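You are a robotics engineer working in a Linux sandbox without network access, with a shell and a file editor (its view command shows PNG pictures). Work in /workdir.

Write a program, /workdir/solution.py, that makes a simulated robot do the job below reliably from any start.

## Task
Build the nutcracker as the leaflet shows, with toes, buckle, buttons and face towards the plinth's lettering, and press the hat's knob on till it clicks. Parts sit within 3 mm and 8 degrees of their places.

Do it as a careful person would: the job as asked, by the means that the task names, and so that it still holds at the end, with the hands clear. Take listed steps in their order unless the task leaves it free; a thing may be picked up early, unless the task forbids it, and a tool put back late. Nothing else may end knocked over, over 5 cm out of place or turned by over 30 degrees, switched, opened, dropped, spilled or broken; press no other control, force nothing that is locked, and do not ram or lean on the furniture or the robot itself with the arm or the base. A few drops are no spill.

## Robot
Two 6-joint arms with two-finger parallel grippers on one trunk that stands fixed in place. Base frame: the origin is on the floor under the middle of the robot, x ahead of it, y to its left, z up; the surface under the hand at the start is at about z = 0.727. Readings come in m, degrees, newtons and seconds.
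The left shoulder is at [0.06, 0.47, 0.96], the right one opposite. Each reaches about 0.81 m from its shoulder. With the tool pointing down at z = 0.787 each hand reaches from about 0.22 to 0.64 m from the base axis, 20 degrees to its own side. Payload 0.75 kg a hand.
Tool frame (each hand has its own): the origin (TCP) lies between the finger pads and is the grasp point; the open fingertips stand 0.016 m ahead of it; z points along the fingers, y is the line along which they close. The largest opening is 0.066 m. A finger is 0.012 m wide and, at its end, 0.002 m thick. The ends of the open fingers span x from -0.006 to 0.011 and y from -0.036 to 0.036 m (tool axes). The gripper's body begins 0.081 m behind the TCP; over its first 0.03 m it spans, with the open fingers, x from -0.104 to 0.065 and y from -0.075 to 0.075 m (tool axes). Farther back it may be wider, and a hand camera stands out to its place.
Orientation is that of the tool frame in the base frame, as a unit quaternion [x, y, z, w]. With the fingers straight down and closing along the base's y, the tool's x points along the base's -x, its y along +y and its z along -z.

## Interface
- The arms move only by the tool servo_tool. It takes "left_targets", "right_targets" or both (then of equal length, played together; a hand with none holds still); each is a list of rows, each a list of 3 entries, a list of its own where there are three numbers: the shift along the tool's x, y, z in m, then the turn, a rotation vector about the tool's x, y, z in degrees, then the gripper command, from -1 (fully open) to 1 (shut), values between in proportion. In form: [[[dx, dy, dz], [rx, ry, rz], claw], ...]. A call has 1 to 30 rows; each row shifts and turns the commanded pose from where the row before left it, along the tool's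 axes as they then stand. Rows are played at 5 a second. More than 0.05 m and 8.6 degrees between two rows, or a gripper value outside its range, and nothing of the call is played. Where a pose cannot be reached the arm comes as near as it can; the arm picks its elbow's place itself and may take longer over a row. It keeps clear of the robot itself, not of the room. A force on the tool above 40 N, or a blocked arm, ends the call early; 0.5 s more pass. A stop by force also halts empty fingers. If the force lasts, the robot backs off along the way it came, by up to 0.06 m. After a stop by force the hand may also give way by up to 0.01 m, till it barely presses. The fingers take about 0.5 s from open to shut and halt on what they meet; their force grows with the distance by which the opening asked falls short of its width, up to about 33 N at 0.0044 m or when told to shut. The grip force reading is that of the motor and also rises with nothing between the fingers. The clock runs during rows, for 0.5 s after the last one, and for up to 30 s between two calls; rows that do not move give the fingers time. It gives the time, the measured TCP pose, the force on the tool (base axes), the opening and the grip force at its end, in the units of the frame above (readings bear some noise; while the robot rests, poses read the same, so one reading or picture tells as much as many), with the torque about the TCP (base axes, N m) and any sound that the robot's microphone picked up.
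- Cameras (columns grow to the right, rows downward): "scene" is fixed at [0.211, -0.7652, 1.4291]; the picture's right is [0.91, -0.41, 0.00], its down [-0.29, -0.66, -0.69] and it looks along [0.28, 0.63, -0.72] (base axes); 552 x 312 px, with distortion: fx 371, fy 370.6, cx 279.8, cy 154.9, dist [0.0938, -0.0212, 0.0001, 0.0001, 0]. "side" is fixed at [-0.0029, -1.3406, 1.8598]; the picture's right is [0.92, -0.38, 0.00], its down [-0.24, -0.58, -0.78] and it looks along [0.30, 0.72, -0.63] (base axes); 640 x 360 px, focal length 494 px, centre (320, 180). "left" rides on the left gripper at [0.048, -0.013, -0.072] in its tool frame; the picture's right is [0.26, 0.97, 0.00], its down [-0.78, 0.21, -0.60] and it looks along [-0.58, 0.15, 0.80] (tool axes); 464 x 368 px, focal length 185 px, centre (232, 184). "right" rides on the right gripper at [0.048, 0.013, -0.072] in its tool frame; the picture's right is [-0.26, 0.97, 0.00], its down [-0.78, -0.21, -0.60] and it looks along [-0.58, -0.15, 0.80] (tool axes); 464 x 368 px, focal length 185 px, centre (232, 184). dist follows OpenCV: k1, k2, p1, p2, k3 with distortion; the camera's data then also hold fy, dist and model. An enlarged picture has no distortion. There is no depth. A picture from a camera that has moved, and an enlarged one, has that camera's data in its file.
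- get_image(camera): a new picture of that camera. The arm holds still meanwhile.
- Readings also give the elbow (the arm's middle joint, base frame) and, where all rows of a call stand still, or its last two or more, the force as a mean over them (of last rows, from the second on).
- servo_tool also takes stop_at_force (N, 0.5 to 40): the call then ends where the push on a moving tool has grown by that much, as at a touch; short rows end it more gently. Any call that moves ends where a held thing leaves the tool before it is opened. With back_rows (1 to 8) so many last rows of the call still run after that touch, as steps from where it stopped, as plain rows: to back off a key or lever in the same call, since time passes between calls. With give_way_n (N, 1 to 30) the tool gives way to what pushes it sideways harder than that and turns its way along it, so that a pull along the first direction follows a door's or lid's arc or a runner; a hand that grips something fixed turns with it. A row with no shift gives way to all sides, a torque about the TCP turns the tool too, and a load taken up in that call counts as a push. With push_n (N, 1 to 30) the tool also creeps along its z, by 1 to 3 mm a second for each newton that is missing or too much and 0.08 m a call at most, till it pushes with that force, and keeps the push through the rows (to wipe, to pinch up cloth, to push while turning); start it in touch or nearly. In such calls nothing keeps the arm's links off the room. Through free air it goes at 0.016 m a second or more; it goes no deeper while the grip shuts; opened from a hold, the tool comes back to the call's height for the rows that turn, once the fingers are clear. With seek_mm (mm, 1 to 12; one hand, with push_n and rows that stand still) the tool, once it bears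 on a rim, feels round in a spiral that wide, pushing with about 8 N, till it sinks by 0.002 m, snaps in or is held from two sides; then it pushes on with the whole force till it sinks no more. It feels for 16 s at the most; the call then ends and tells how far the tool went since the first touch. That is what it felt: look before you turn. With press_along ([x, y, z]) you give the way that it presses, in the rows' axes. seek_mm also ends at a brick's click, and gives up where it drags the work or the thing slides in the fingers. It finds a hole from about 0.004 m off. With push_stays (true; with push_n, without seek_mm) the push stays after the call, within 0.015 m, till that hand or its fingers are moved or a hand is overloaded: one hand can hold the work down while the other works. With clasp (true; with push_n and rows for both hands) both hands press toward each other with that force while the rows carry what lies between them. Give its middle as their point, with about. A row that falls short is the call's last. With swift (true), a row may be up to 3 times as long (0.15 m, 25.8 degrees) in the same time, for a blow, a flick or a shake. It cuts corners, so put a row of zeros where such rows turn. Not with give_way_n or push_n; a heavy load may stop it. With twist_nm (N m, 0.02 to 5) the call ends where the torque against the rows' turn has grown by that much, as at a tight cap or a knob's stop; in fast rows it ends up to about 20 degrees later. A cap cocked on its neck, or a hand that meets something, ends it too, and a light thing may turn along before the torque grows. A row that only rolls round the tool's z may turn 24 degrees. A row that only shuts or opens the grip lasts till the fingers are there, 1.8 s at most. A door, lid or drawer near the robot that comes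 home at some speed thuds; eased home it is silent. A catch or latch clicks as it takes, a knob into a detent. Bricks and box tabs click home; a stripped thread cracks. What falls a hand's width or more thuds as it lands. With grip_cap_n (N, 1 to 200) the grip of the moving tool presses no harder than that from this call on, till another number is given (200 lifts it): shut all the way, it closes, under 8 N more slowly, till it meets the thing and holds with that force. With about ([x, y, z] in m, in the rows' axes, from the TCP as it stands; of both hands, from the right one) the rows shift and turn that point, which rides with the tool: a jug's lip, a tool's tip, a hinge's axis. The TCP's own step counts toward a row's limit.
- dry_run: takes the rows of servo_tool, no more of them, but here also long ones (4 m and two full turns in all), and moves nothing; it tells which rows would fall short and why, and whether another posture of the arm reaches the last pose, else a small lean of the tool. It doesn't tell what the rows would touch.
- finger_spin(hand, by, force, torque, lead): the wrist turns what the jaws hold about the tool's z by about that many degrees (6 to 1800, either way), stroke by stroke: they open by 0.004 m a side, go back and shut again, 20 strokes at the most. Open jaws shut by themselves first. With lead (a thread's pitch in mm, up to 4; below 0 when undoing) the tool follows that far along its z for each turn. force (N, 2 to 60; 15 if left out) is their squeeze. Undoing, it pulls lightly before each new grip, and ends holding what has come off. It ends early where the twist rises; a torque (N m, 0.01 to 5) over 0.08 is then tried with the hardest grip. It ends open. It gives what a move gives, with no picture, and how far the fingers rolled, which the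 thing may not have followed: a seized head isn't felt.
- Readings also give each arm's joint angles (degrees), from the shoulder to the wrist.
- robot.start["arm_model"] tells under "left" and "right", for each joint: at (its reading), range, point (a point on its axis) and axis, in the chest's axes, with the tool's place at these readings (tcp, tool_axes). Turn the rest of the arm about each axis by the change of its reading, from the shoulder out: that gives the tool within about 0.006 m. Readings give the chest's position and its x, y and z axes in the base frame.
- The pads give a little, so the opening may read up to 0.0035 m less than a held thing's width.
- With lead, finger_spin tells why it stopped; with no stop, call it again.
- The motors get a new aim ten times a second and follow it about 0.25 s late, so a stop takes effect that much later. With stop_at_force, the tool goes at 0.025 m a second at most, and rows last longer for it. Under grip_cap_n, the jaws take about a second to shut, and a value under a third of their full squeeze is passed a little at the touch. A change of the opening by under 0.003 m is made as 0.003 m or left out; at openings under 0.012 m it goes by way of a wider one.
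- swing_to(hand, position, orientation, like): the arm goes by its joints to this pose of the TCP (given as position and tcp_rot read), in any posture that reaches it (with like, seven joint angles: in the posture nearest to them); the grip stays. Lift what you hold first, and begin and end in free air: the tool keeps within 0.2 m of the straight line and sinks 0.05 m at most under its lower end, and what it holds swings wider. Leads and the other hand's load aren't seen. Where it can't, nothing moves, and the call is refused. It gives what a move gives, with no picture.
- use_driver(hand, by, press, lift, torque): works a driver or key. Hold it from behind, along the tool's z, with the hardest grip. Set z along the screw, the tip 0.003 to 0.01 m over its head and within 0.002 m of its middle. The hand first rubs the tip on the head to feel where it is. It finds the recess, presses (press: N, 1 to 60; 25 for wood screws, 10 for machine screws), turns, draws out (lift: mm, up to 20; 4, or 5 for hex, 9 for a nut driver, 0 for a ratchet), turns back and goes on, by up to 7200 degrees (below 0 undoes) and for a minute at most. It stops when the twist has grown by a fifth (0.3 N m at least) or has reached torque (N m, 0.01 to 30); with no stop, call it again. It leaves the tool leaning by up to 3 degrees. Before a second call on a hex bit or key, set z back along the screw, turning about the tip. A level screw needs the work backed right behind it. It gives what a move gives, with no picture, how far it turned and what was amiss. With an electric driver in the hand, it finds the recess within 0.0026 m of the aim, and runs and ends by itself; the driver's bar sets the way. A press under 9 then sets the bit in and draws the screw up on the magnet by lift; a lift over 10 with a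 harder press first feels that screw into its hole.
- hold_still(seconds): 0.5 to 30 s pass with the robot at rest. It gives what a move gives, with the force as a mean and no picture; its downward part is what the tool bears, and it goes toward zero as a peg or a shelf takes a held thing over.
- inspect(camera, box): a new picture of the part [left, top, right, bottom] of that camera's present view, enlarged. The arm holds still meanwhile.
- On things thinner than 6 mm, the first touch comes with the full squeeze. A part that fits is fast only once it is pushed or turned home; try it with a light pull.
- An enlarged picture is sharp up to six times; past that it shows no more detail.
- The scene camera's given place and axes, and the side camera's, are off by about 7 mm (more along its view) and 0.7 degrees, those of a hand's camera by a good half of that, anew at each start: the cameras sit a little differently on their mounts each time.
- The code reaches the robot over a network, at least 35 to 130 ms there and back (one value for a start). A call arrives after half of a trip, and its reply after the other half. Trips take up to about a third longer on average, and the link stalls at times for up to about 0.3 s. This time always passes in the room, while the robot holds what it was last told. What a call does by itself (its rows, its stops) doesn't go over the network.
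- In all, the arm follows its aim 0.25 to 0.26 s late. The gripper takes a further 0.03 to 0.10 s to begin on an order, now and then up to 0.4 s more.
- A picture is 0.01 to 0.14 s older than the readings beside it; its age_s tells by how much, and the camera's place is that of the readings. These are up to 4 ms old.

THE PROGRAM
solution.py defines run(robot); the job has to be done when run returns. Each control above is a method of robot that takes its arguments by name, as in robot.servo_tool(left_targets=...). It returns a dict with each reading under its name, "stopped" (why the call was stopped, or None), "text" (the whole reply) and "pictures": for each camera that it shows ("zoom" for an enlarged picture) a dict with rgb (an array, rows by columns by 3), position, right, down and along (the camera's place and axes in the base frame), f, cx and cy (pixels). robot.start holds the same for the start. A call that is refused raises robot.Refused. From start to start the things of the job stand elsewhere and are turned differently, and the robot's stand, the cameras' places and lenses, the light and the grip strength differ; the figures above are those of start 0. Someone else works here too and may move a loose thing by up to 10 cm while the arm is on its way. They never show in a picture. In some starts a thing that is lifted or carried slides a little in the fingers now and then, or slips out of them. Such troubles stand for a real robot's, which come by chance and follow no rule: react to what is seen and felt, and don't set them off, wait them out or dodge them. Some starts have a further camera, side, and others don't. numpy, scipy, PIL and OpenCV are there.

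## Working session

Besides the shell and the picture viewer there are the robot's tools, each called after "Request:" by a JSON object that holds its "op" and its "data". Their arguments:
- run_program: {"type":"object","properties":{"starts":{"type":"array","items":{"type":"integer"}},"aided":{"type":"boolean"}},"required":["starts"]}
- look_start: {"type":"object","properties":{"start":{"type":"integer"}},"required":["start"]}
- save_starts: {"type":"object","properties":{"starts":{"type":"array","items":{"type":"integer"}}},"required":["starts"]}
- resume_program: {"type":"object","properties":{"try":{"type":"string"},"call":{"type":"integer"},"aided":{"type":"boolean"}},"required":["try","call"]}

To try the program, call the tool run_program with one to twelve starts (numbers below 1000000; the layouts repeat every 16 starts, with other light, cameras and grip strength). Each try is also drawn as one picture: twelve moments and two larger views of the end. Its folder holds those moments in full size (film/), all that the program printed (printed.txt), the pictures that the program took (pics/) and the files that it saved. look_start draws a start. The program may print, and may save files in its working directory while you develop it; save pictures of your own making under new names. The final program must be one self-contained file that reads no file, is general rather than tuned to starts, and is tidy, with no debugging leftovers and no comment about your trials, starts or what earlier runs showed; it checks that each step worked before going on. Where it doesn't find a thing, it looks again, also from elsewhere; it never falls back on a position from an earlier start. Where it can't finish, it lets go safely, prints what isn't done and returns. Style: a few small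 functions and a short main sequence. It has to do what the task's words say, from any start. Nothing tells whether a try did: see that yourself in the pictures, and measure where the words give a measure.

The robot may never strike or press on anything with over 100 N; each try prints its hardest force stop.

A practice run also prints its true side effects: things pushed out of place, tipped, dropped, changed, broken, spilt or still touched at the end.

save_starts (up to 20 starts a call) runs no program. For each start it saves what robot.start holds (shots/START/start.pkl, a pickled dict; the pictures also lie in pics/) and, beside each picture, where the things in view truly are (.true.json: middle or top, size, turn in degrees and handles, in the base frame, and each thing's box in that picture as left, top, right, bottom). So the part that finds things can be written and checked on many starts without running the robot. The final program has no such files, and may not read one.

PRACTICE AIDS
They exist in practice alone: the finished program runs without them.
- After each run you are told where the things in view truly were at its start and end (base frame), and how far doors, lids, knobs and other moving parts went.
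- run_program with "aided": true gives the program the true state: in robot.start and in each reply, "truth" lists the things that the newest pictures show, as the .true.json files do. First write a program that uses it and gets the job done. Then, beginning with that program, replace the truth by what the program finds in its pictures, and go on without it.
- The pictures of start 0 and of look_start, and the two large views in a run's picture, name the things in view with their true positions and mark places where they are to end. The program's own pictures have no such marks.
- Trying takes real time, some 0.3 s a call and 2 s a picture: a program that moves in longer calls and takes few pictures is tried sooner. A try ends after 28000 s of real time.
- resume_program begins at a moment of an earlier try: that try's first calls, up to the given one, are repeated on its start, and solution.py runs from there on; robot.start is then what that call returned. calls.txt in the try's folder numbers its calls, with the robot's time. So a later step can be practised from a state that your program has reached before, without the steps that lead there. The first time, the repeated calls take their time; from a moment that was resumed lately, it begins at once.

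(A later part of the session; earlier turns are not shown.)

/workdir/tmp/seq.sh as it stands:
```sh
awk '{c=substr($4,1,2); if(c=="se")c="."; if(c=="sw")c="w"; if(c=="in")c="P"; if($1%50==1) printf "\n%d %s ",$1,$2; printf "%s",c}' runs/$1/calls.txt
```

Request:
{"op": "run_program", "data": {"starts": [448,449,450,451,452,453,454,455], "aided": false}}

```text
start 448: the program ran to its end; ended at 2067 s after 1176 calls; force stops 0; side effects: none; picture: runs/058_start448/film.png
truly, at the start (base frame, m): green plinth middle [0.448, -0.062, 0.809], turned -98.0 degrees; black boot middle [0.615, 0.224, 0.768], turned 9.0 degrees; white leg middle [0.469, 0.086, 0.767], turned -98.0 degrees; black boot middle [0.515, 0.076, 0.768], turned -3.0 degrees; white leg middle [0.333, 0.151, 0.767], turned -113.0 degrees; belted coat skirt middle [0.622, 0.148, 0.764], turned -21.0 degrees; red chest middle [0.542, -0.226, 0.78], turned -164.0 degrees; red arm middle [0.252, -0.418, 0.774], turned -154.0 degrees; red arm middle [0.582, -0.322, 0.774], turned 20.0 degrees; painted head middle [0.396, -0.197, 0.773], turned 39.0 degrees; tall black hat middle [0.308, -0.144, 0.772], turned 136.0 degrees; blue drum middle [0.554, 0.251, 0.765], turned -44.0 degrees; gold hat knob middle [0.355, -0.054, 0.755], turned -75.0 degrees; grey project board middle [0.448, -0.062, 0.741], turned -98.0 degrees
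truly, at the end (base frame, m): green plinth middle [0.451, -0.062, 0.809], turned -98.0 degrees; black boot middle [0.452, -0.076, 0.798], turned -97.0 degrees; white leg middle [0.463, -0.049, 0.839], turned -86.0 degrees; black boot middle [0.455, -0.049, 0.798], turned -98.0 degrees; white leg middle [0.459, -0.077, 0.839], turned -102.0 degrees; belted coat skirt middle [0.461, -0.063, 0.876], turned -98.0 degrees; red chest middle [0.462, -0.063, 0.916], turned -99.0 degrees; red arm middle [0.455, -0.102, 0.915], turned 85.0 degrees; red arm middle [0.467, -0.024, 0.915], turned 13.0 degrees; painted head middle [0.458, -0.062, 0.964], turned -99.0 degrees; tall black hat middle [0.461, -0.062, 1.004], turned 47.0 degrees; blue drum middle [0.419, -0.113, 0.787], turned -23.0 degrees; gold hat knob middle [0.461, -0.062, 1.032], turned -169.0 degrees
The nutcracker is built and its knob has clicked.

start 449: the program ran to its end; ended at 2440 s after 1387 calls; force stops 0; side effects: none; picture: runs/058_start449/film.png
truly, at the start (base frame, m): green plinth middle [0.377, 0.173, 0.813], turned -173.0 degrees; black boot middle [0.285, 0.336, 0.771], turned -72.0 degrees; white leg middle [0.404, 0.291, 0.77], turned -84.0 degrees; black boot middle [0.556, 0.219, 0.771], turned -38.0 degrees; white leg middle [0.261, 0.254, 0.77], turned -129.0 degrees; belted coat skirt middle [0.516, 0.292, 0.768], turned -60.0 degrees; red chest middle [0.562, -0.027, 0.784], turned 83.0 degrees; red arm middle [0.503, -0.191, 0.777], turned -121.0 degrees; red arm middle [0.427, -0.246, 0.777], turned -158.0 degrees; painted head middle [0.419, -0.066, 0.776], turned 93.0 degrees; tall black hat middle [0.312, 0.028, 0.775], turned -48.0 degrees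; blue drum middle [0.442, 0.502, 0.756], turned 103.0 degrees; gold hat knob middle [0.542, 0.118, 0.758], turned 167.0 degrees; grey project board middle [0.418, 0.142, 0.744], turned -84.0 degrees; nutcracker leaflet middle [0.74, -0.046, 0.871], turned -88.0 degrees
truly, at the end (base frame, m): green plinth middle [0.376, 0.173, 0.813], turned -173.0 degrees; black boot middle [0.362, 0.169, 0.801], turned -173.0 degrees; white leg middle [0.392, 0.165, 0.842], turned -151.0 degrees; black boot middle [0.39, 0.172, 0.801], turned -173.0 degrees; white leg middle [0.363, 0.161, 0.842], turned 98.0 degrees; belted coat skirt middle [0.377, 0.163, 0.88], turned -173.0 degrees; red chest middle [0.377, 0.163, 0.92], turned -174.0 degrees; red arm middle [0.416, 0.168, 0.918], turned -15.0 degrees; red arm middle [0.339, 0.159, 0.918], turned -161.0 degrees; painted head middle [0.377, 0.166, 0.967], turned -174.0 degrees; tall black hat middle [0.377, 0.163, 1.008], turned -39.0 degrees; blue drum middle [0.319, 0.191, 0.79], turned -91.0 degrees; gold hat knob middle [0.377, 0.163, 1.036], turned 178.0 degrees
The nutcracker is built and its knob has clicked.

start 450: the program ran to its end; ended at 2274 s after 1314 calls; force stops 0; side effects: none; picture: runs/058_start450/film.png
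truly, at the start (base frame, m): green plinth middle [0.492, 0.085, 0.813], turned -1.0 degrees; black boot middle [0.425, 0.37, 0.771], turned -121.0 degrees; white leg middle [0.485, 0.276, 0.77], turned -97.0 degrees; black boot middle [0.284, 0.11, 0.749], turned -100.0 degrees; white leg middle [0.358, 0.208, 0.77], turned -107.0 degrees; belted coat skirt middle [0.634, 0.454, 0.763], turned 21.0 degrees; red chest middle [0.572, -0.097, 0.784], turned 108.0 degrees; red arm middle [0.29, -0.224, 0.777], turned 25.0 degrees; red arm middle [0.522, -0.254, 0.777], turned 115.0 degrees; painted head middle [0.471, -0.084, 0.776], turned 15.0 degrees; tall black hat middle [0.302, -0.017, 0.775], turned 160.0 degrees; blue drum middle [0.563, 0.47, 0.756], turned 161.0 degrees; gold hat knob middle [0.359, -0.068, 0.758], turned 174.0 degrees; grey project board middle [0.467, 0.127, 0.744], turned -97.0 degrees
truly, at the end (base frame, m): green plinth middle [0.496, 0.083, 0.813], turned -2.0 degrees; black boot middle [0.51, 0.085, 0.801], turned -2.0 degrees; white leg middle [0.511, 0.093, 0.842], turned -19.0 degrees; black boot middle [0.482, 0.087, 0.801], turned -3.0 degrees; white leg middle [0.482, 0.094, 0.842], turned -20.0 degrees; belted coat skirt middle [0.497, 0.093, 0.879], turned -2.0 degrees; red chest middle [0.497, 0.093, 0.919], turned -1.0 degrees; red arm middle [0.536, 0.093, 0.918], turned -16.0 degrees; red arm middle [0.458, 0.095, 0.918], turned -177.0 degrees; painted head middle [0.497, 0.09, 0.967], turned -1.0 degrees; tall black hat middle [0.497, 0.094, 1.007], turned -128.0 degrees; blue drum middle [0.551, 0.056, 0.79], turned 29.0 degrees; gold hat knob middle [0.497, 0.094, 1.036], turned -101.0 degrees
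The nutcracker is built and its knob has clicked.

start 451: the program ran to its end; ended at 2069 s after 1141 calls; force stops 0; side effects: none; picture: runs/058_start451/film.png
truly, at the start (base frame, m): green plinth middle [0.373, 0.07, 0.802], turned -162.0 degrees; black boot middle [0.561, 0.304, 0.739], turned 126.0 degrees; white leg middle [0.338, 0.19, 0.76], turned -145.0 degrees; black boot middle [0.326, 0.251, 0.761], turned 15.0 degrees; white leg middle [0.502, 0.361, 0.76], turned 86.0 degrees; belted coat skirt middle [0.446, 0.254, 0.757], turned 163.0 degrees; red chest middle [0.528, -0.047, 0.773], turned 110.0 degrees; red arm middle [0.279, -0.295, 0.767], turned -7.0 degrees; red arm middle [0.402, -0.313, 0.767], turned -171.0 degrees; painted head middle [0.43, -0.146, 0.766], turned -143.0 degrees; tall black hat middle [0.363, -0.072, 0.764], turned 146.0 degrees; blue drum middle [0.269, 0.322, 0.758], turned -108.0 degrees; gold hat knob middle [0.255, -0.031, 0.748], turned 87.0 degrees; grey project board middle [0.385, 0.052, 0.734], turned -86.0 degrees; nutcracker leaflet middle [0.692, -0.044, 0.86], turned -84.0 degrees
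truly, at the end (base frame, m): green plinth middle [0.374, 0.069, 0.802], turned -162.0 degrees; black boot middle [0.361, 0.062, 0.791], turned -161.0 degrees; white leg middle [0.39, 0.064, 0.832], turned -4.0 degrees; black boot middle [0.388, 0.071, 0.791], turned -162.0 degrees; white leg middle [0.364, 0.055, 0.832], turned 55.0 degrees; belted coat skirt middle [0.377, 0.059, 0.869], turned -161.0 degrees; red chest middle [0.377, 0.059, 0.909], turned -163.0 degrees; red arm middle [0.34, 0.047, 0.907], turned 161.0 degrees; red arm middle [0.414, 0.07, 0.907], turned -73.0 degrees; painted head middle [0.376, 0.063, 0.956], turned -163.0 degrees; tall black hat middle [0.377, 0.06, 0.997], turned 104.0 degrees; blue drum middle [0.314, 0.075, 0.78], turned -79.0 degrees; gold hat knob middle [0.377, 0.06, 1.025], turned -67.0 degrees
The nutcracker is built and its knob has clicked.

start 452: the program ran to its end; ended at 1977 s after 1119 calls; force stops 0; side effects: none; picture: runs/058_start452/film.png
truly, at the start (base frame, m): green plinth middle [0.393, 0.0, 0.809], turned 3.0 degrees; black boot middle [0.277, 0.145, 0.767], turned 130.0 degrees; white leg middle [0.377, 0.155, 0.767], turned 170.0 degrees; black boot middle [0.232, 0.254, 0.767], turned -166.0 degrees; white leg middle [0.561, -0.053, 0.767], turned 159.0 degrees; belted coat skirt middle [0.427, 0.218, 0.764], turned -82.0 degrees; red chest middle [0.573, -0.175, 0.78], turned -87.0 degrees; red arm middle [0.44, -0.362, 0.773], turned 8.0 degrees; red arm middle [0.614, -0.329, 0.773], turned -135.0 degrees; painted head middle [0.456, -0.181, 0.773], turned 88.0 degrees; tall black hat middle [0.529, 0.035, 0.771], turned 30.0 degrees; blue drum middle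 [0.306, 0.292, 0.764], turned -133.0 degrees; gold hat knob middle [0.399, -0.21, 0.758], turned -82.0 degrees; grey project board middle [0.413, 0.014, 0.74], turned -82.0 degrees
truly, at the end (base frame, m): green plinth middle [0.394, -0.004, 0.809], turned 3.0 degrees; black boot middle [0.38, -0.002, 0.797], turned 2.0 degrees; white leg middle [0.38, 0.006, 0.838], turned -110.0 degrees; black boot middle [0.409, -0.001, 0.797], turned 3.0 degrees; white leg middle [0.408, 0.007, 0.838], turned 132.0 degrees; belted coat skirt middle [0.394, 0.006, 0.876], turned 3.0 degrees; red chest middle [0.393, 0.006, 0.916], turned 3.0 degrees; red arm middle [0.355, 0.004, 0.914], turned 140.0 degrees; red arm middle [0.432, 0.008, 0.914], turned -137.0 degrees; painted head middle [0.393, 0.002, 0.963], turned 3.0 degrees; tall black hat middle [0.393, 0.005, 1.004], turned 44.0 degrees; blue drum middle [0.45, -0.026, 0.786], turned -100.0 degrees; gold hat knob middle [0.393, 0.005, 1.032], turned 12.0 degrees
The nutcracker is built and its knob has clicked.

start 453: the program ran to its end; ended at 2412 s after 1351 calls; force stops 0; side effects: none; picture: runs/058_start453/film.png
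truly, at the start (base frame, m): green plinth middle [0.471, -0.029, 0.802], turned -122.0 degrees; black boot middle [0.589, 0.09, 0.761], turned -115.0 degrees; white leg middle [0.513, 0.114, 0.76], turned -36.0 degrees; black boot middle [0.408, 0.124, 0.761], turned -178.0 degrees; white leg middle [0.481, 0.321, 0.739], turned -126.0 degrees; belted coat skirt middle [0.692, 0.092, 0.757], turned 11.0 degrees; red chest middle [0.437, -0.191, 0.773], turned -122.0 degrees; red arm middle [0.26, -0.345, 0.767], turned -152.0 degrees; red arm middle [0.391, -0.39, 0.767], turned 71.0 degrees; painted head middle [0.573, -0.252, 0.746], turned 62.0 degrees; tall black hat middle [0.284, -0.103, 0.764], turned -167.0 degrees; blue drum middle [0.662, 0.28, 0.744], turned -36.0 degrees; gold hat knob middle [0.361, -0.025, 0.748], turned 43.0 degrees; grey project board middle [0.471, -0.029, 0.734], turned -122.0 degrees
truly, at the end (base frame, m): green plinth middle [0.475, -0.027, 0.802], turned -122.0 degrees; black boot middle [0.485, -0.017, 0.791], turned -122.0 degrees; white leg middle [0.491, -0.02, 0.832], turned -118.0 degrees; black boot middle [0.47, -0.04, 0.791], turned -124.0 degrees; white leg middle [0.476, -0.044, 0.832], turned 22.0 degrees; belted coat skirt middle [0.484, -0.033, 0.869], turned -122.0 degrees; red chest middle [0.484, -0.033, 0.909], turned -122.0 degrees; red arm middle [0.463, -0.066, 0.907], turned 87.0 degrees; red arm middle [0.504, 0.0, 0.907], turned -145.0 degrees; painted head middle [0.481, -0.031, 0.956], turned -121.0 degrees; tall black hat middle [0.484, -0.033, 0.997], turned 144.0 degrees; blue drum middle [0.425, -0.061, 0.78], turned -28.0 degrees; gold hat knob middle [0.484, -0.033, 1.025], turned -160.0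 degrees
The nutcracker is built and its knob has clicked.

start 454: the program ran to its end; ended at 2312 s after 1230 calls; force stops 0; side effects: none; picture: runs/058_start454/film.png
truly, at the start (base frame, m): green plinth middle [0.433, -0.021, 0.8], turned -93.0 degrees; black boot middle [0.345, -0.159, 0.759], turned 76.0 degrees; white leg middle [0.441, 0.129, 0.758], turned -93.0 degrees; black boot middle [0.626, 0.167, 0.737], turned 80.0 degrees; white leg middle [0.332, 0.213, 0.758], turned -145.0 degrees; belted coat skirt middle [0.526, 0.161, 0.755], turned -103.0 degrees; red chest middle [0.533, -0.195, 0.771], turned -102.0 degrees; red arm middle [0.299, -0.353, 0.765], turned 119.0 degrees; red arm middle [0.344, -0.402, 0.765], turned 24.0 degrees; painted head middle [0.291, 0.021, 0.764], turned -18.0 degrees; tall black hat middle [0.309, -0.089, 0.762], turned 121.0 degrees; blue drum middle [0.566, 0.293, 0.756], turned 98.0 degrees; gold hat knob middle [0.48, -0.198, 0.746], turned -51.0 degrees; grey project board middle [0.433, -0.021, 0.732], turned -93.0 degrees
truly, at the end (base frame, m): green plinth middle [0.433, -0.021, 0.8], turned -93.0 degrees; black boot middle [0.437, -0.007, 0.788], turned -92.0 degrees; white leg middle [0.444, -0.008, 0.829], turned 37.0 degrees; black boot middle [0.435, -0.036, 0.788], turned -94.0 degrees; white leg middle [0.443, -0.036, 0.829], turned 83.0 degrees; belted coat skirt middle [0.443, -0.022, 0.867], turned -92.0 degrees; red chest middle [0.444, -0.022, 0.907], turned -92.0 degrees; red arm middle [0.445, 0.017, 0.905], turned -135.0 degrees; red arm middle [0.443, -0.061, 0.905], turned 162.0 degrees; painted head middle [0.441, -0.022, 0.954], turned -92.0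 degrees; tall black hat middle [0.444, -0.022, 0.995], turned 49.0 degrees; blue drum middle [0.405, -0.075, 0.778], turned 114.0 degrees; gold hat knob middle [0.444, -0.022, 1.023], turned 180.0 degrees
Trouble: the leg is not where it was seen.
The nutcracker is built and its knob has clicked.

start 455: the program ran to its end; ended at 1994 s after 1117 calls; force stops 0; side effects: none; picture: runs/058_start455/film.png
truly, at the start (base frame, m): green plinth middle [0.417, 0.037, 0.805], turned 14.0 degrees; black boot middle [0.391, 0.28, 0.764], turned -77.0 degrees; white leg middle [0.475, 0.172, 0.763], turned -103.0 degrees; black boot middle [0.642, 0.253, 0.764], turned -119.0 degrees; white leg middle [0.563, 0.157, 0.763], turned -30.0 degrees; belted coat skirt middle [0.553, 0.219, 0.76], turned -173.0 degrees; red chest middle [0.508, -0.15, 0.776], turned -37.0 degrees; red arm middle [0.319, -0.349, 0.77], turned 117.0 degrees; red arm middle [0.516, -0.35, 0.77], turned 32.0 degrees; painted head middle [0.379, 0.182, 0.769], turned 177.0 degrees; tall black hat middle [0.268, -0.157, 0.767], turned 25.0 degrees; blue drum middle [0.577, 0.357, 0.749], turned -31.0 degrees; gold hat knob middle [0.311, -0.08, 0.751], turned 135.0 degrees; grey project board middle [0.44, 0.026, 0.737], turned -103.0 degrees
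truly, at the end (base frame, m): green plinth middle [0.421, 0.034, 0.805], turned 13.0 degrees; black boot middle [0.407, 0.033, 0.794], turned 12.0 degrees; white leg middle [0.405, 0.041, 0.835], turned -41.0 degrees; black boot middle [0.434, 0.04, 0.794], turned 12.0 degrees; white leg middle [0.433, 0.047, 0.835], turned 13.0 degrees; belted coat skirt middle [0.419, 0.044, 0.872], turned 13.0 degrees; red chest middle [0.42, 0.044, 0.912], turned 13.0 degrees; red arm middle [0.382, 0.035, 0.911], turned 62.0 degrees; red arm middle [0.458, 0.052, 0.911], turned 125.0 degrees; painted head middle [0.421, 0.041, 0.96], turned 12.0 degrees; tall black hat middle [0.42, 0.044, 1.0], turned -51.0 degrees; blue drum middle [0.481, 0.022, 0.783], turned -67.0 degrees; gold hat knob middle [0.42, 0.044, 1.028], turned -78.0 degrees
The nutcracker is built and its knob has clicked.
```

Request:
{"op": "run_program", "data": {"starts": [456,457,458,459,460,461,462,463], "aided": false}}

```text
start 456: the program ran to its end; ended at 2370 s after 1354 calls; force stops 0; side effects: none; picture: runs/059_start456/film.png
truly, at the start (base frame, m): green plinth middle [0.335, 0.188, 0.806], turned 27.0 degrees; black boot middle [0.289, 0.383, 0.765], turned -115.0 degrees; white leg middle [0.319, 0.299, 0.764], turned -31.0 degrees; black boot middle [0.431, 0.356, 0.765], turned -142.0 degrees; white leg middle [0.207, 0.401, 0.755], turned 81.0 degrees; belted coat skirt middle [0.393, 0.419, 0.761], turned 21.0 degrees; red chest middle [0.532, 0.025, 0.777], turned 29.0 degrees; red arm middle [0.604, -0.128, 0.771], turned -21.0 degrees; red arm middle [0.524, -0.138, 0.771], turned -33.0 degrees; painted head middle [0.323, -0.036, 0.77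], turned 139.0 degrees; tall black hat middle [0.517, 0.26, 0.769], turned -93.0 degrees; blue drum middle [0.324, 0.476, 0.762], turned 36.0 degrees; gold hat knob middle [0.55, 0.108, 0.752], turned 176.0 degrees; grey project board middle [0.379, 0.202, 0.738], turned -77.0 degrees; nutcracker leaflet middle [0.713, 0.131, 0.865], turned -76.0 degrees
truly, at the end (base frame, m): green plinth middle [0.336, 0.189, 0.806], turned 27.0 degrees; black boot middle [0.323, 0.185, 0.795], turned 27.0 degrees; white leg middle [0.319, 0.191, 0.836], turned -131.0 degrees; black boot middle [0.348, 0.197, 0.795], turned 28.0 degrees; white leg middle [0.344, 0.204, 0.836], turned -106.0 degrees; belted coat skirt middle [0.332, 0.197, 0.873], turned 28.0 degrees; red chest middle [0.331, 0.197, 0.913], turned 29.0 degrees; red arm middle [0.365, 0.216, 0.912], turned 26.0 degrees; red arm middle [0.297, 0.178, 0.912], turned -53.0 degrees; painted head middle [0.333, 0.194, 0.961], turned 29.0 degrees; tall black hat middle [0.331, 0.197, 1.001], turned -94.0 degrees; blue drum middle [0.396, 0.192, 0.784], turned 124.0 degrees; gold hat knob middle [0.331, 0.197, 1.029], turned 162.0 degrees
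Trouble: the chest is not in the fingers.
The nutcracker is built and its knob has clicked.

start 457: the program ran to its end; ended at 2670 s after 1468 calls; force stops 0; side effects: none; picture: runs/059_start457/film.png
truly, at the start (base frame, m): green plinth middle [0.422, 0.022, 0.81], turned -82.0 degrees; black boot middle [0.555, 0.035, 0.768], turned -135.0 degrees; white leg middle [0.401, 0.171, 0.767], turned -82.0 degrees; black boot middle [0.295, 0.148, 0.768], turned 4.0 degrees; white leg middle [0.311, 0.205, 0.767], turned 138.0 degrees; belted coat skirt middle [0.289, 0.028, 0.765], turned 4.0 degrees; red chest middle [0.559, -0.171, 0.781], turned 85.0 degrees; red arm middle [0.358, -0.363, 0.774], turned -61.0 degrees; red arm middle [0.443, -0.377, 0.774], turned -113.0 degrees; painted head middle [0.462, -0.149, 0.773], turned -41.0 degrees; tall black hat middle [0.373, -0.153, 0.772], turned 72.0 degrees; blue drum middle [0.469, 0.356, 0.765], turned 19.0 degrees; gold hat knob middle [0.363, -0.097, 0.755], turned 121.0 degrees; grey project board middle [0.422, 0.022, 0.741], turned -82.0 degrees; nutcracker leaflet middle [0.766, -0.11, 0.868], turned -86.0 degrees
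truly, at the end (base frame, m): green plinth middle [0.475, -0.029, 0.81], turned -82.0 degrees; black boot middle [0.475, -0.015, 0.798], turned -82.0 degrees; white leg middle [0.483, -0.014, 0.839], turned -157.0 degrees; black boot middle [0.48, -0.043, 0.798], turned -81.0 degrees; white leg middle [0.486, -0.042, 0.839], turned 173.0 degrees; belted coat skirt middle [0.485, -0.028, 0.877], turned -82.0 degrees; red chest middle [0.485, -0.028, 0.917], turned -82.0 degrees; red arm middle [0.49, -0.067, 0.915], turned -122.0 degrees; red arm middle [0.48, 0.011, 0.915], turned -158.0 degrees; painted head middle [0.482, -0.028, 0.964], turned -82.0 degrees; tall black hat middle [0.486, -0.028, 1.005], turned 0.0 degrees; blue drum middle [0.457, -0.087, 0.787], turned 57.0 degrees; gold hat knob middle [0.486, -0.028, 1.033], turned 179.0 degrees
The nutcracker is built and its knob has clicked.

start 458: the program ran to its end; ended at 2035 s after 1154 calls; force stops 0; side effects: none; picture: runs/059_start458/film.png
truly, at the start (base frame, m): green plinth middle [0.511, -0.048, 0.804], turned -38.0 degrees; black boot middle [0.353, -0.055, 0.763], turned -8.0 degrees; white leg middle [0.485, 0.097, 0.762], turned 111.0 degrees; black boot middle [0.299, 0.238, 0.763], turned -120.0 degrees; white leg middle [0.344, -0.141, 0.762], turned 113.0 degrees; belted coat skirt middle [0.564, 0.139, 0.759], turned -58.0 degrees; red chest middle [0.592, -0.218, 0.775], turned -82.0 degrees; red arm middle [0.572, -0.395, 0.769], turned 72.0 degrees; red arm middle [0.461, -0.331, 0.773], turned -82.0 degrees; painted head middle [0.47, -0.237, 0.768], turned 111.0 degrees; tall black hat middle [0.383, -0.282, 0.766], turned 45.0 degrees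; blue drum middle [0.412, 0.215, 0.76], turned -73.0 degrees; gold hat knob middle [0.543, -0.19, 0.75], turned 77.0 degrees; grey project board middle [0.478, -0.041, 0.736], turned -82.0 degrees
truly, at the end (base frame, m): green plinth middle [0.513, -0.047, 0.804], turned -39.0 degrees; black boot middle [0.504, -0.036, 0.792], turned -37.0 degrees; white leg middle [0.508, -0.03, 0.833], turned 133.0 degrees; black boot middle [0.526, -0.053, 0.792], turned -38.0 degrees; white leg middle [0.531, -0.047, 0.833], turned 146.0 degrees; belted coat skirt middle [0.52, -0.039, 0.871], turned -38.0 degrees; red chest middle [0.52, -0.039, 0.911], turned -37.0 degrees; red arm middle [0.551, -0.062, 0.909], turned 142.0 degrees; red arm middle [0.489, -0.016, 0.909], turned 30.0 degrees; painted head middle [0.518, -0.042, 0.958], turned -36.0 degrees; tall black hat middle [0.52, -0.039, 0.999], turned -11.0 degrees; blue drum middle [0.541, -0.1, 0.782], turned 119.0 degrees; gold hat knob middle [0.52, -0.039, 1.027], turned -170.0 degrees
The nutcracker is built and its knob has clicked.

start 459: the program ran to its end; ended at 2208 s after 1197 calls; force stops 0; side effects: none; picture: runs/059_start459/film.png
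truly, at the start (base frame, m): green plinth middle [0.428, 0.029, 0.806], turned -64.0 degrees; black boot middle [0.565, 0.058, 0.765], turned 171.0 degrees; white leg middle [0.453, 0.173, 0.764], turned -153.0 degrees; black boot middle [0.333, 0.171, 0.765], turned 143.0 degrees; white leg middle [0.552, 0.148, 0.764], turned 80.0 degrees; belted coat skirt middle [0.586, 0.292, 0.761], turned 108.0 degrees; red chest middle [0.596, -0.079, 0.777], turned -6.0 degrees; red arm middle [0.385, -0.327, 0.771], turned 11.0 degrees; red arm middle [0.529, -0.341, 0.771], turned 9.0 degrees; painted head middle [0.572, -0.191, 0.77], turned -4.0 degrees; tall black hat middle [0.435, -0.162, 0.769], turned -123.0 degrees; blue drum middle [0.423, 0.322, 0.762], turned -100.0 degrees; gold hat knob middle [0.316, -0.033, 0.752], turned 6.0 degrees; grey project board middle [0.445, 0.035, 0.738], turned -88.0 degrees
truly, at the end (base frame, m): green plinth middle [0.428, 0.031, 0.806], turned -64.0 degrees; black boot middle [0.424, 0.044, 0.795], turned -63.0 degrees; white leg middle [0.431, 0.048, 0.836], turned -111.0 degrees; black boot middle [0.436, 0.019, 0.795], turned -61.0 degrees; white leg middle [0.443, 0.023, 0.836], turned 47.0 degrees; belted coat skirt middle [0.437, 0.035, 0.873], turned -63.0 degrees; red chest middle [0.437, 0.035, 0.913], turned -61.0 degrees; red arm middle [0.418, 0.069, 0.912], turned 107.0 degrees; red arm middle [0.455, 0.001, 0.912], turned 95.0 degrees; painted head middle [0.434, 0.034, 0.961], turned -62.0 degrees; tall black hat middle [0.437, 0.035, 1.001], turned -164.0 degrees; blue drum middle [0.43, -0.03, 0.784], turned -36.0 degrees; gold hat knob middle [0.437, 0.035, 1.029], turned -104.0 degrees
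The nutcracker is built and its knob has clicked.

start 460: the program ran to its end; ended at 2162 s after 1208 calls; force stops 0; side effects: none; picture: runs/059_start460/film.png
truly, at the start (base frame, m): green plinth middle [0.476, 0.001, 0.802], turned -100.0 degrees; black boot middle [0.393, 0.318, 0.76], turned 60.0 degrees; white leg middle [0.501, 0.149, 0.759], turned -100.0 degrees; black boot middle [0.598, 0.167, 0.76], turned -4.0 degrees; white leg middle [0.406, 0.241, 0.759], turned 158.0 degrees; belted coat skirt middle [0.358, 0.137, 0.757], turned 65.0 degrees; red chest middle [0.549, -0.211, 0.773], turned 174.0 degrees; red arm middle [0.547, -0.38, 0.766], turned 140.0 degrees; red arm middle [0.349, -0.344, 0.766], turned -86.0 degrees; painted head middle [0.595, -0.113, 0.765], turned 81.0 degrees; tall black hat middle [0.307, -0.099, 0.764], turned -91.0 degrees; blue drum middle [0.521, 0.324, 0.757], turned 156.0 degrees; gold hat knob middle [0.445, -0.193, 0.747], turned 151.0 degrees; grey project board middle [0.476, 0.001, 0.733], turned -100.0 degrees; nutcracker leaflet middle [0.778, -0.184, 0.86], turned -90.0 degrees
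truly, at the end (base frame, m): green plinth middle [0.477, 0.0, 0.802], turned -99.0 degrees; black boot middle [0.477, -0.015, 0.79], turned -98.0 degrees; white leg middle [0.489, 0.012, 0.831], turned -163.0 degrees; black boot middle [0.482, 0.014, 0.79], turned -102.0 degrees; white leg middle [0.484, -0.016, 0.831], turned 28.0 degrees; belted coat skirt middle [0.487, -0.002, 0.868], turned -99.0 degrees; red chest middle [0.487, -0.002, 0.908], turned -99.0 degrees; red arm middle [0.481, -0.04, 0.907], turned -128.0 degrees; red arm middle [0.493, 0.037, 0.907], turned -126.0 degrees; painted head middle [0.484, -0.001, 0.956], turned -99.0 degrees; tall black hat middle [0.487, -0.001, 0.996], turned -161.0 degrees; blue drum middle [0.443, -0.051, 0.779], turned 96.0 degrees; gold hat knob middle [0.487, -0.001, 1.025], turned -158.0 degrees
The nutcracker is built and its knob has clicked.

start 461: the program ran to its end; ended at 2145 s after 1193 calls; force stops 0; side effects: none; picture: runs/059_start461/film.png
truly, at the start (base frame, m): green plinth middle [0.446, 0.041, 0.802], turned -169.0 degrees; black boot middle [0.583, 0.083, 0.76], turned 136.0 degrees; white leg middle [0.483, 0.151, 0.759], turned -83.0 degrees; black boot middle [0.463, 0.232, 0.76], turned -63.0 degrees; white leg middle [0.299, 0.172, 0.738], turned -87.0 degrees; belted coat skirt middle [0.642, -0.005, 0.757], turned 5.0 degrees; red chest middle [0.625, -0.204, 0.773], turned -94.0 degrees; red arm middle [0.637, -0.371, 0.766], turned 139.0 degrees; red arm middle [0.485, -0.287, 0.77], turned -83.0 degrees; painted head middle [0.501, -0.095, 0.765], turned 92.0 degrees; tall black hat middle [0.414, -0.226, 0.764], turned -173.0 degrees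; blue drum middle [0.569, 0.327, 0.757], turned -132.0 degrees; gold hat knob middle [0.547, -0.193, 0.747], turned -148.0 degrees; grey project board middle [0.502, 0.003, 0.733], turned -83.0 degrees
truly, at the end (base frame, m): green plinth middle [0.449, 0.039, 0.802], turned -169.0 degrees; black boot middle [0.463, 0.04, 0.79], turned -172.0 degrees; white leg middle [0.465, 0.032, 0.831], turned -1.0 degrees; black boot middle [0.435, 0.034, 0.79], turned -169.0 degrees; white leg middle [0.437, 0.026, 0.831], turned 152.0 degrees; belted coat skirt middle [0.451, 0.029, 0.868], turned -169.0 degrees; red chest middle [0.451, 0.029, 0.908], turned -170.0 degrees; red arm middle [0.413, 0.022, 0.907], turned -132.0 degrees; red arm middle [0.49, 0.036, 0.907], turned 7.0 degrees; painted head middle [0.451, 0.032, 0.956], turned -170.0 degrees; tall black hat middle [0.451, 0.029, 0.996], turned -94.0 degrees; blue drum middle [0.39, 0.053, 0.779], turned 103.0 degrees; gold hat knob middle [0.451, 0.029, 1.025], turned -78.0 degrees
The nutcracker is built and its knob has clicked.

start 462: the program ran to its end; ended at 2255 s after 1211 calls; force stops 0; side effects: none; picture: runs/059_start462/film.png
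truly, at the start (base frame, m): green plinth middle [0.444, 0.111, 0.805], turned 83.0 degrees; black boot middle [0.394, 0.321, 0.764], turned -150.0 degrees; white leg middle [0.391, 0.251, 0.763], turned 38.0 degrees; black boot middle [0.279, 0.094, 0.764], turned -60.0 degrees; white leg middle [0.21, 0.297, 0.742], turned -93.0 degrees; belted coat skirt middle [0.471, 0.314, 0.76], turned 17.0 degrees; red chest middle [0.491, -0.1, 0.776], turned -7.0 degrees; red arm middle [0.485, -0.279, 0.77], turned -35.0 degrees; red arm middle [0.584, -0.244, 0.77], turned -140.0 degrees; painted head middle [0.63, 0.069, 0.75], turned 104.0 degrees; tall black hat middle [0.329, -0.051, 0.768], turned 84.0 degrees; blue drum middle [0.364, 0.449, 0.747], turned 7.0 degrees; gold hat knob middle [0.38, -0.045, 0.751], turned -27.0 degrees; grey project board middle [0.413, 0.089, 0.737], turned -83.0 degrees
truly, at the end (base frame, m): green plinth middle [0.445, 0.11, 0.805], turned 83.0 degrees; black boot middle [0.445, 0.124, 0.794], turned 83.0 degrees; white leg middle [0.434, 0.097, 0.835], turned 91.0 degrees; black boot middle [0.441, 0.096, 0.794], turned 83.0 degrees; white leg middle [0.437, 0.125, 0.835], turned 8.0 degrees; belted coat skirt middle [0.435, 0.111, 0.872], turned 82.0 degrees; red chest middle [0.435, 0.111, 0.912], turned 83.0 degrees; red arm middle [0.44, 0.15, 0.911], turned -12.0 degrees; red arm middle [0.431, 0.072, 0.911], turned -69.0 degrees; painted head middle [0.439, 0.111, 0.96], turned 83.0 degrees; tall black hat middle [0.435, 0.111, 1.0], turned 97.0 degrees; blue drum middle [0.477, 0.161, 0.783], turned -138.0 degrees; gold hat knob middle [0.435, 0.111, 1.028], turned -171.0 degrees
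The nutcracker is built and its knob has clicked.

start 463: the program ran to its end; ended at 2553 s after 1411 calls; force stops 0; side effects: none; picture: runs/059_start463/film.png
truly, at the start (base frame, m): green plinth middle [0.448, 0.098, 0.803], turned 113.0 degrees; black boot middle [0.294, 0.168, 0.74], turned -74.0 degrees; white leg middle [0.464, 0.247, 0.761], turned -33.0 degrees; black boot middle [0.36, 0.268, 0.762], turned -16.0 degrees; white leg middle [0.295, 0.078, 0.74], turned 91.0 degrees; belted coat skirt middle [0.631, 0.07, 0.755], turned -95.0 degrees; red chest middle [0.547, -0.104, 0.774], turned -94.0 degrees; red arm middle [0.528, -0.294, 0.768], turned -152.0 degrees; red arm middle [0.401, -0.275, 0.768], turned 96.0 degrees; painted head middle [0.476, -0.117, 0.767], turned -148.0 degrees; tall black hat middle [0.338, -0.046, 0.766], turned -172.0 degrees; blue drum middle [0.592, 0.397, 0.759], turned 49.0 degrees; gold hat knob middle [0.494, -0.039, 0.749], turned -6.0 degrees; grey project board middle [0.472, 0.092, 0.735], turned -94.0 degrees
truly, at the end (base frame, m): green plinth middle [0.451, 0.096, 0.803], turned 113.0 degrees; black boot middle [0.454, 0.082, 0.792], turned 114.0 degrees; white leg middle [0.436, 0.105, 0.833], turned -138.0 degrees; black boot middle [0.443, 0.108, 0.792], turned 113.0 degrees; white leg middle [0.447, 0.079, 0.833], turned -127.0 degrees; belted coat skirt middle [0.441, 0.092, 0.87], turned 113.0 degrees; red chest middle [0.441, 0.092, 0.91], turned 114.0 degrees; red arm middle [0.426, 0.128, 0.909], turned -176.0 degrees; red arm middle [0.457, 0.057, 0.909], turned -170.0 degrees; painted head middle [0.444, 0.093, 0.958], turned 114.0 degrees; tall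 black hat middle [0.441, 0.091, 0.998], turned -148.0 degrees; blue drum middle [0.452, 0.156, 0.781], turned -88.0 degrees; gold hat knob middle [0.441, 0.091, 1.026], turned -168.0 degrees
The nutcracker is built and its knob has clicked.
```

View /workdir/runs/059_start457/film.png

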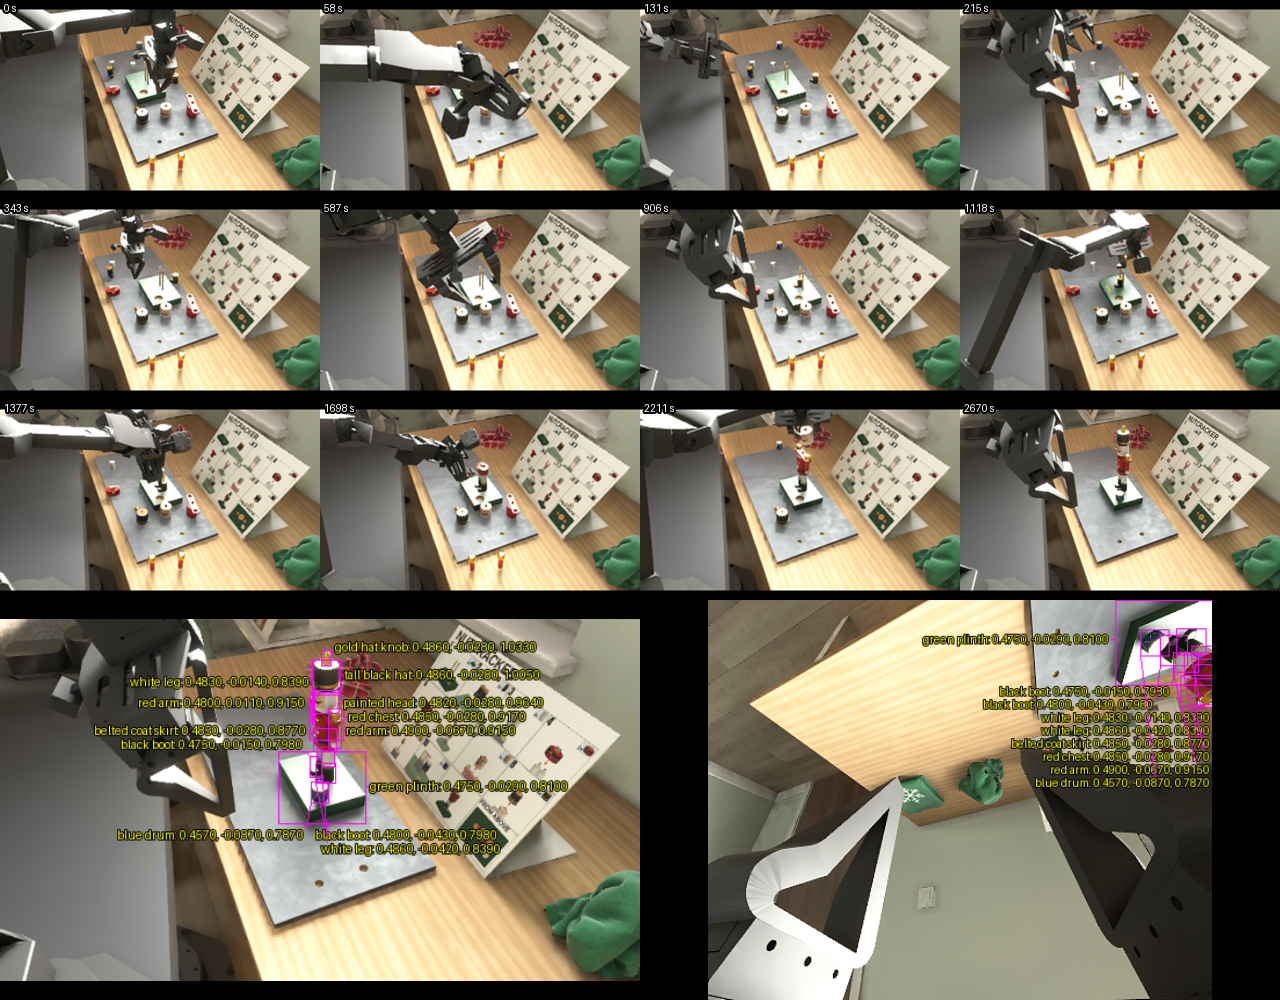

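```bash
cd /workdir && sh tmp/seq.sh 059_start457 | head -16
```

```text
1 3.8 .w..wPPPP..wPPPP.wPPPP.wPPPP.wPPPP..w..wPPPP..wPPP
51 68.4 P.wPPPP.wPPPP.wPPPP..wP.wP..wP...wP..wP......wP..w
101 180.3 ..wP.wP...wP..wP.wP.wPPPP..wPPPP.wPPPP.wPPPP.wPPPP
151 252.8 ..w..wPPPP..wPPPP.wPPPP.wPPPP.wPPPP..wP.wP..wP..wP
201 335.1 .....wP.wP..wP...wP..w.wP.wP...wP.wP..wP...wPPPP..
251 491.9 wPPPP.wPPPP.wPPPP.wPPPP..w..wPPPP..wPPPP.wPPPP.wPP
301 548.4 PP.wPPPP..w.wP....wP..w.wP.wP..w..wP..w.wP.w..wP..
351 701.0 w.wP.w..wP.....P........w.wPPPP..PPPP.............
401 777.1 ............w.wP.w.wP..wPPPP.w...wP.wP.wP......P..
451 869.2 ..P....w...........w.wP.w.wP.w.wP.....P...........
501 965.7 w.wPPPP..PPPP..............................w...wP.
551 1039.0 .w.wP...wPPPP.w....wP.....P..............w..wPPPP.
601 1122.1 .PPPP.....................................w...wP.w
651 1213.1 .wP..wPPPP..w..wP..w..wP.wPPPP.w.wP..w.wP....wP...
701 1317.7 ...P..........w.wPPPP..PPPP.......................
```

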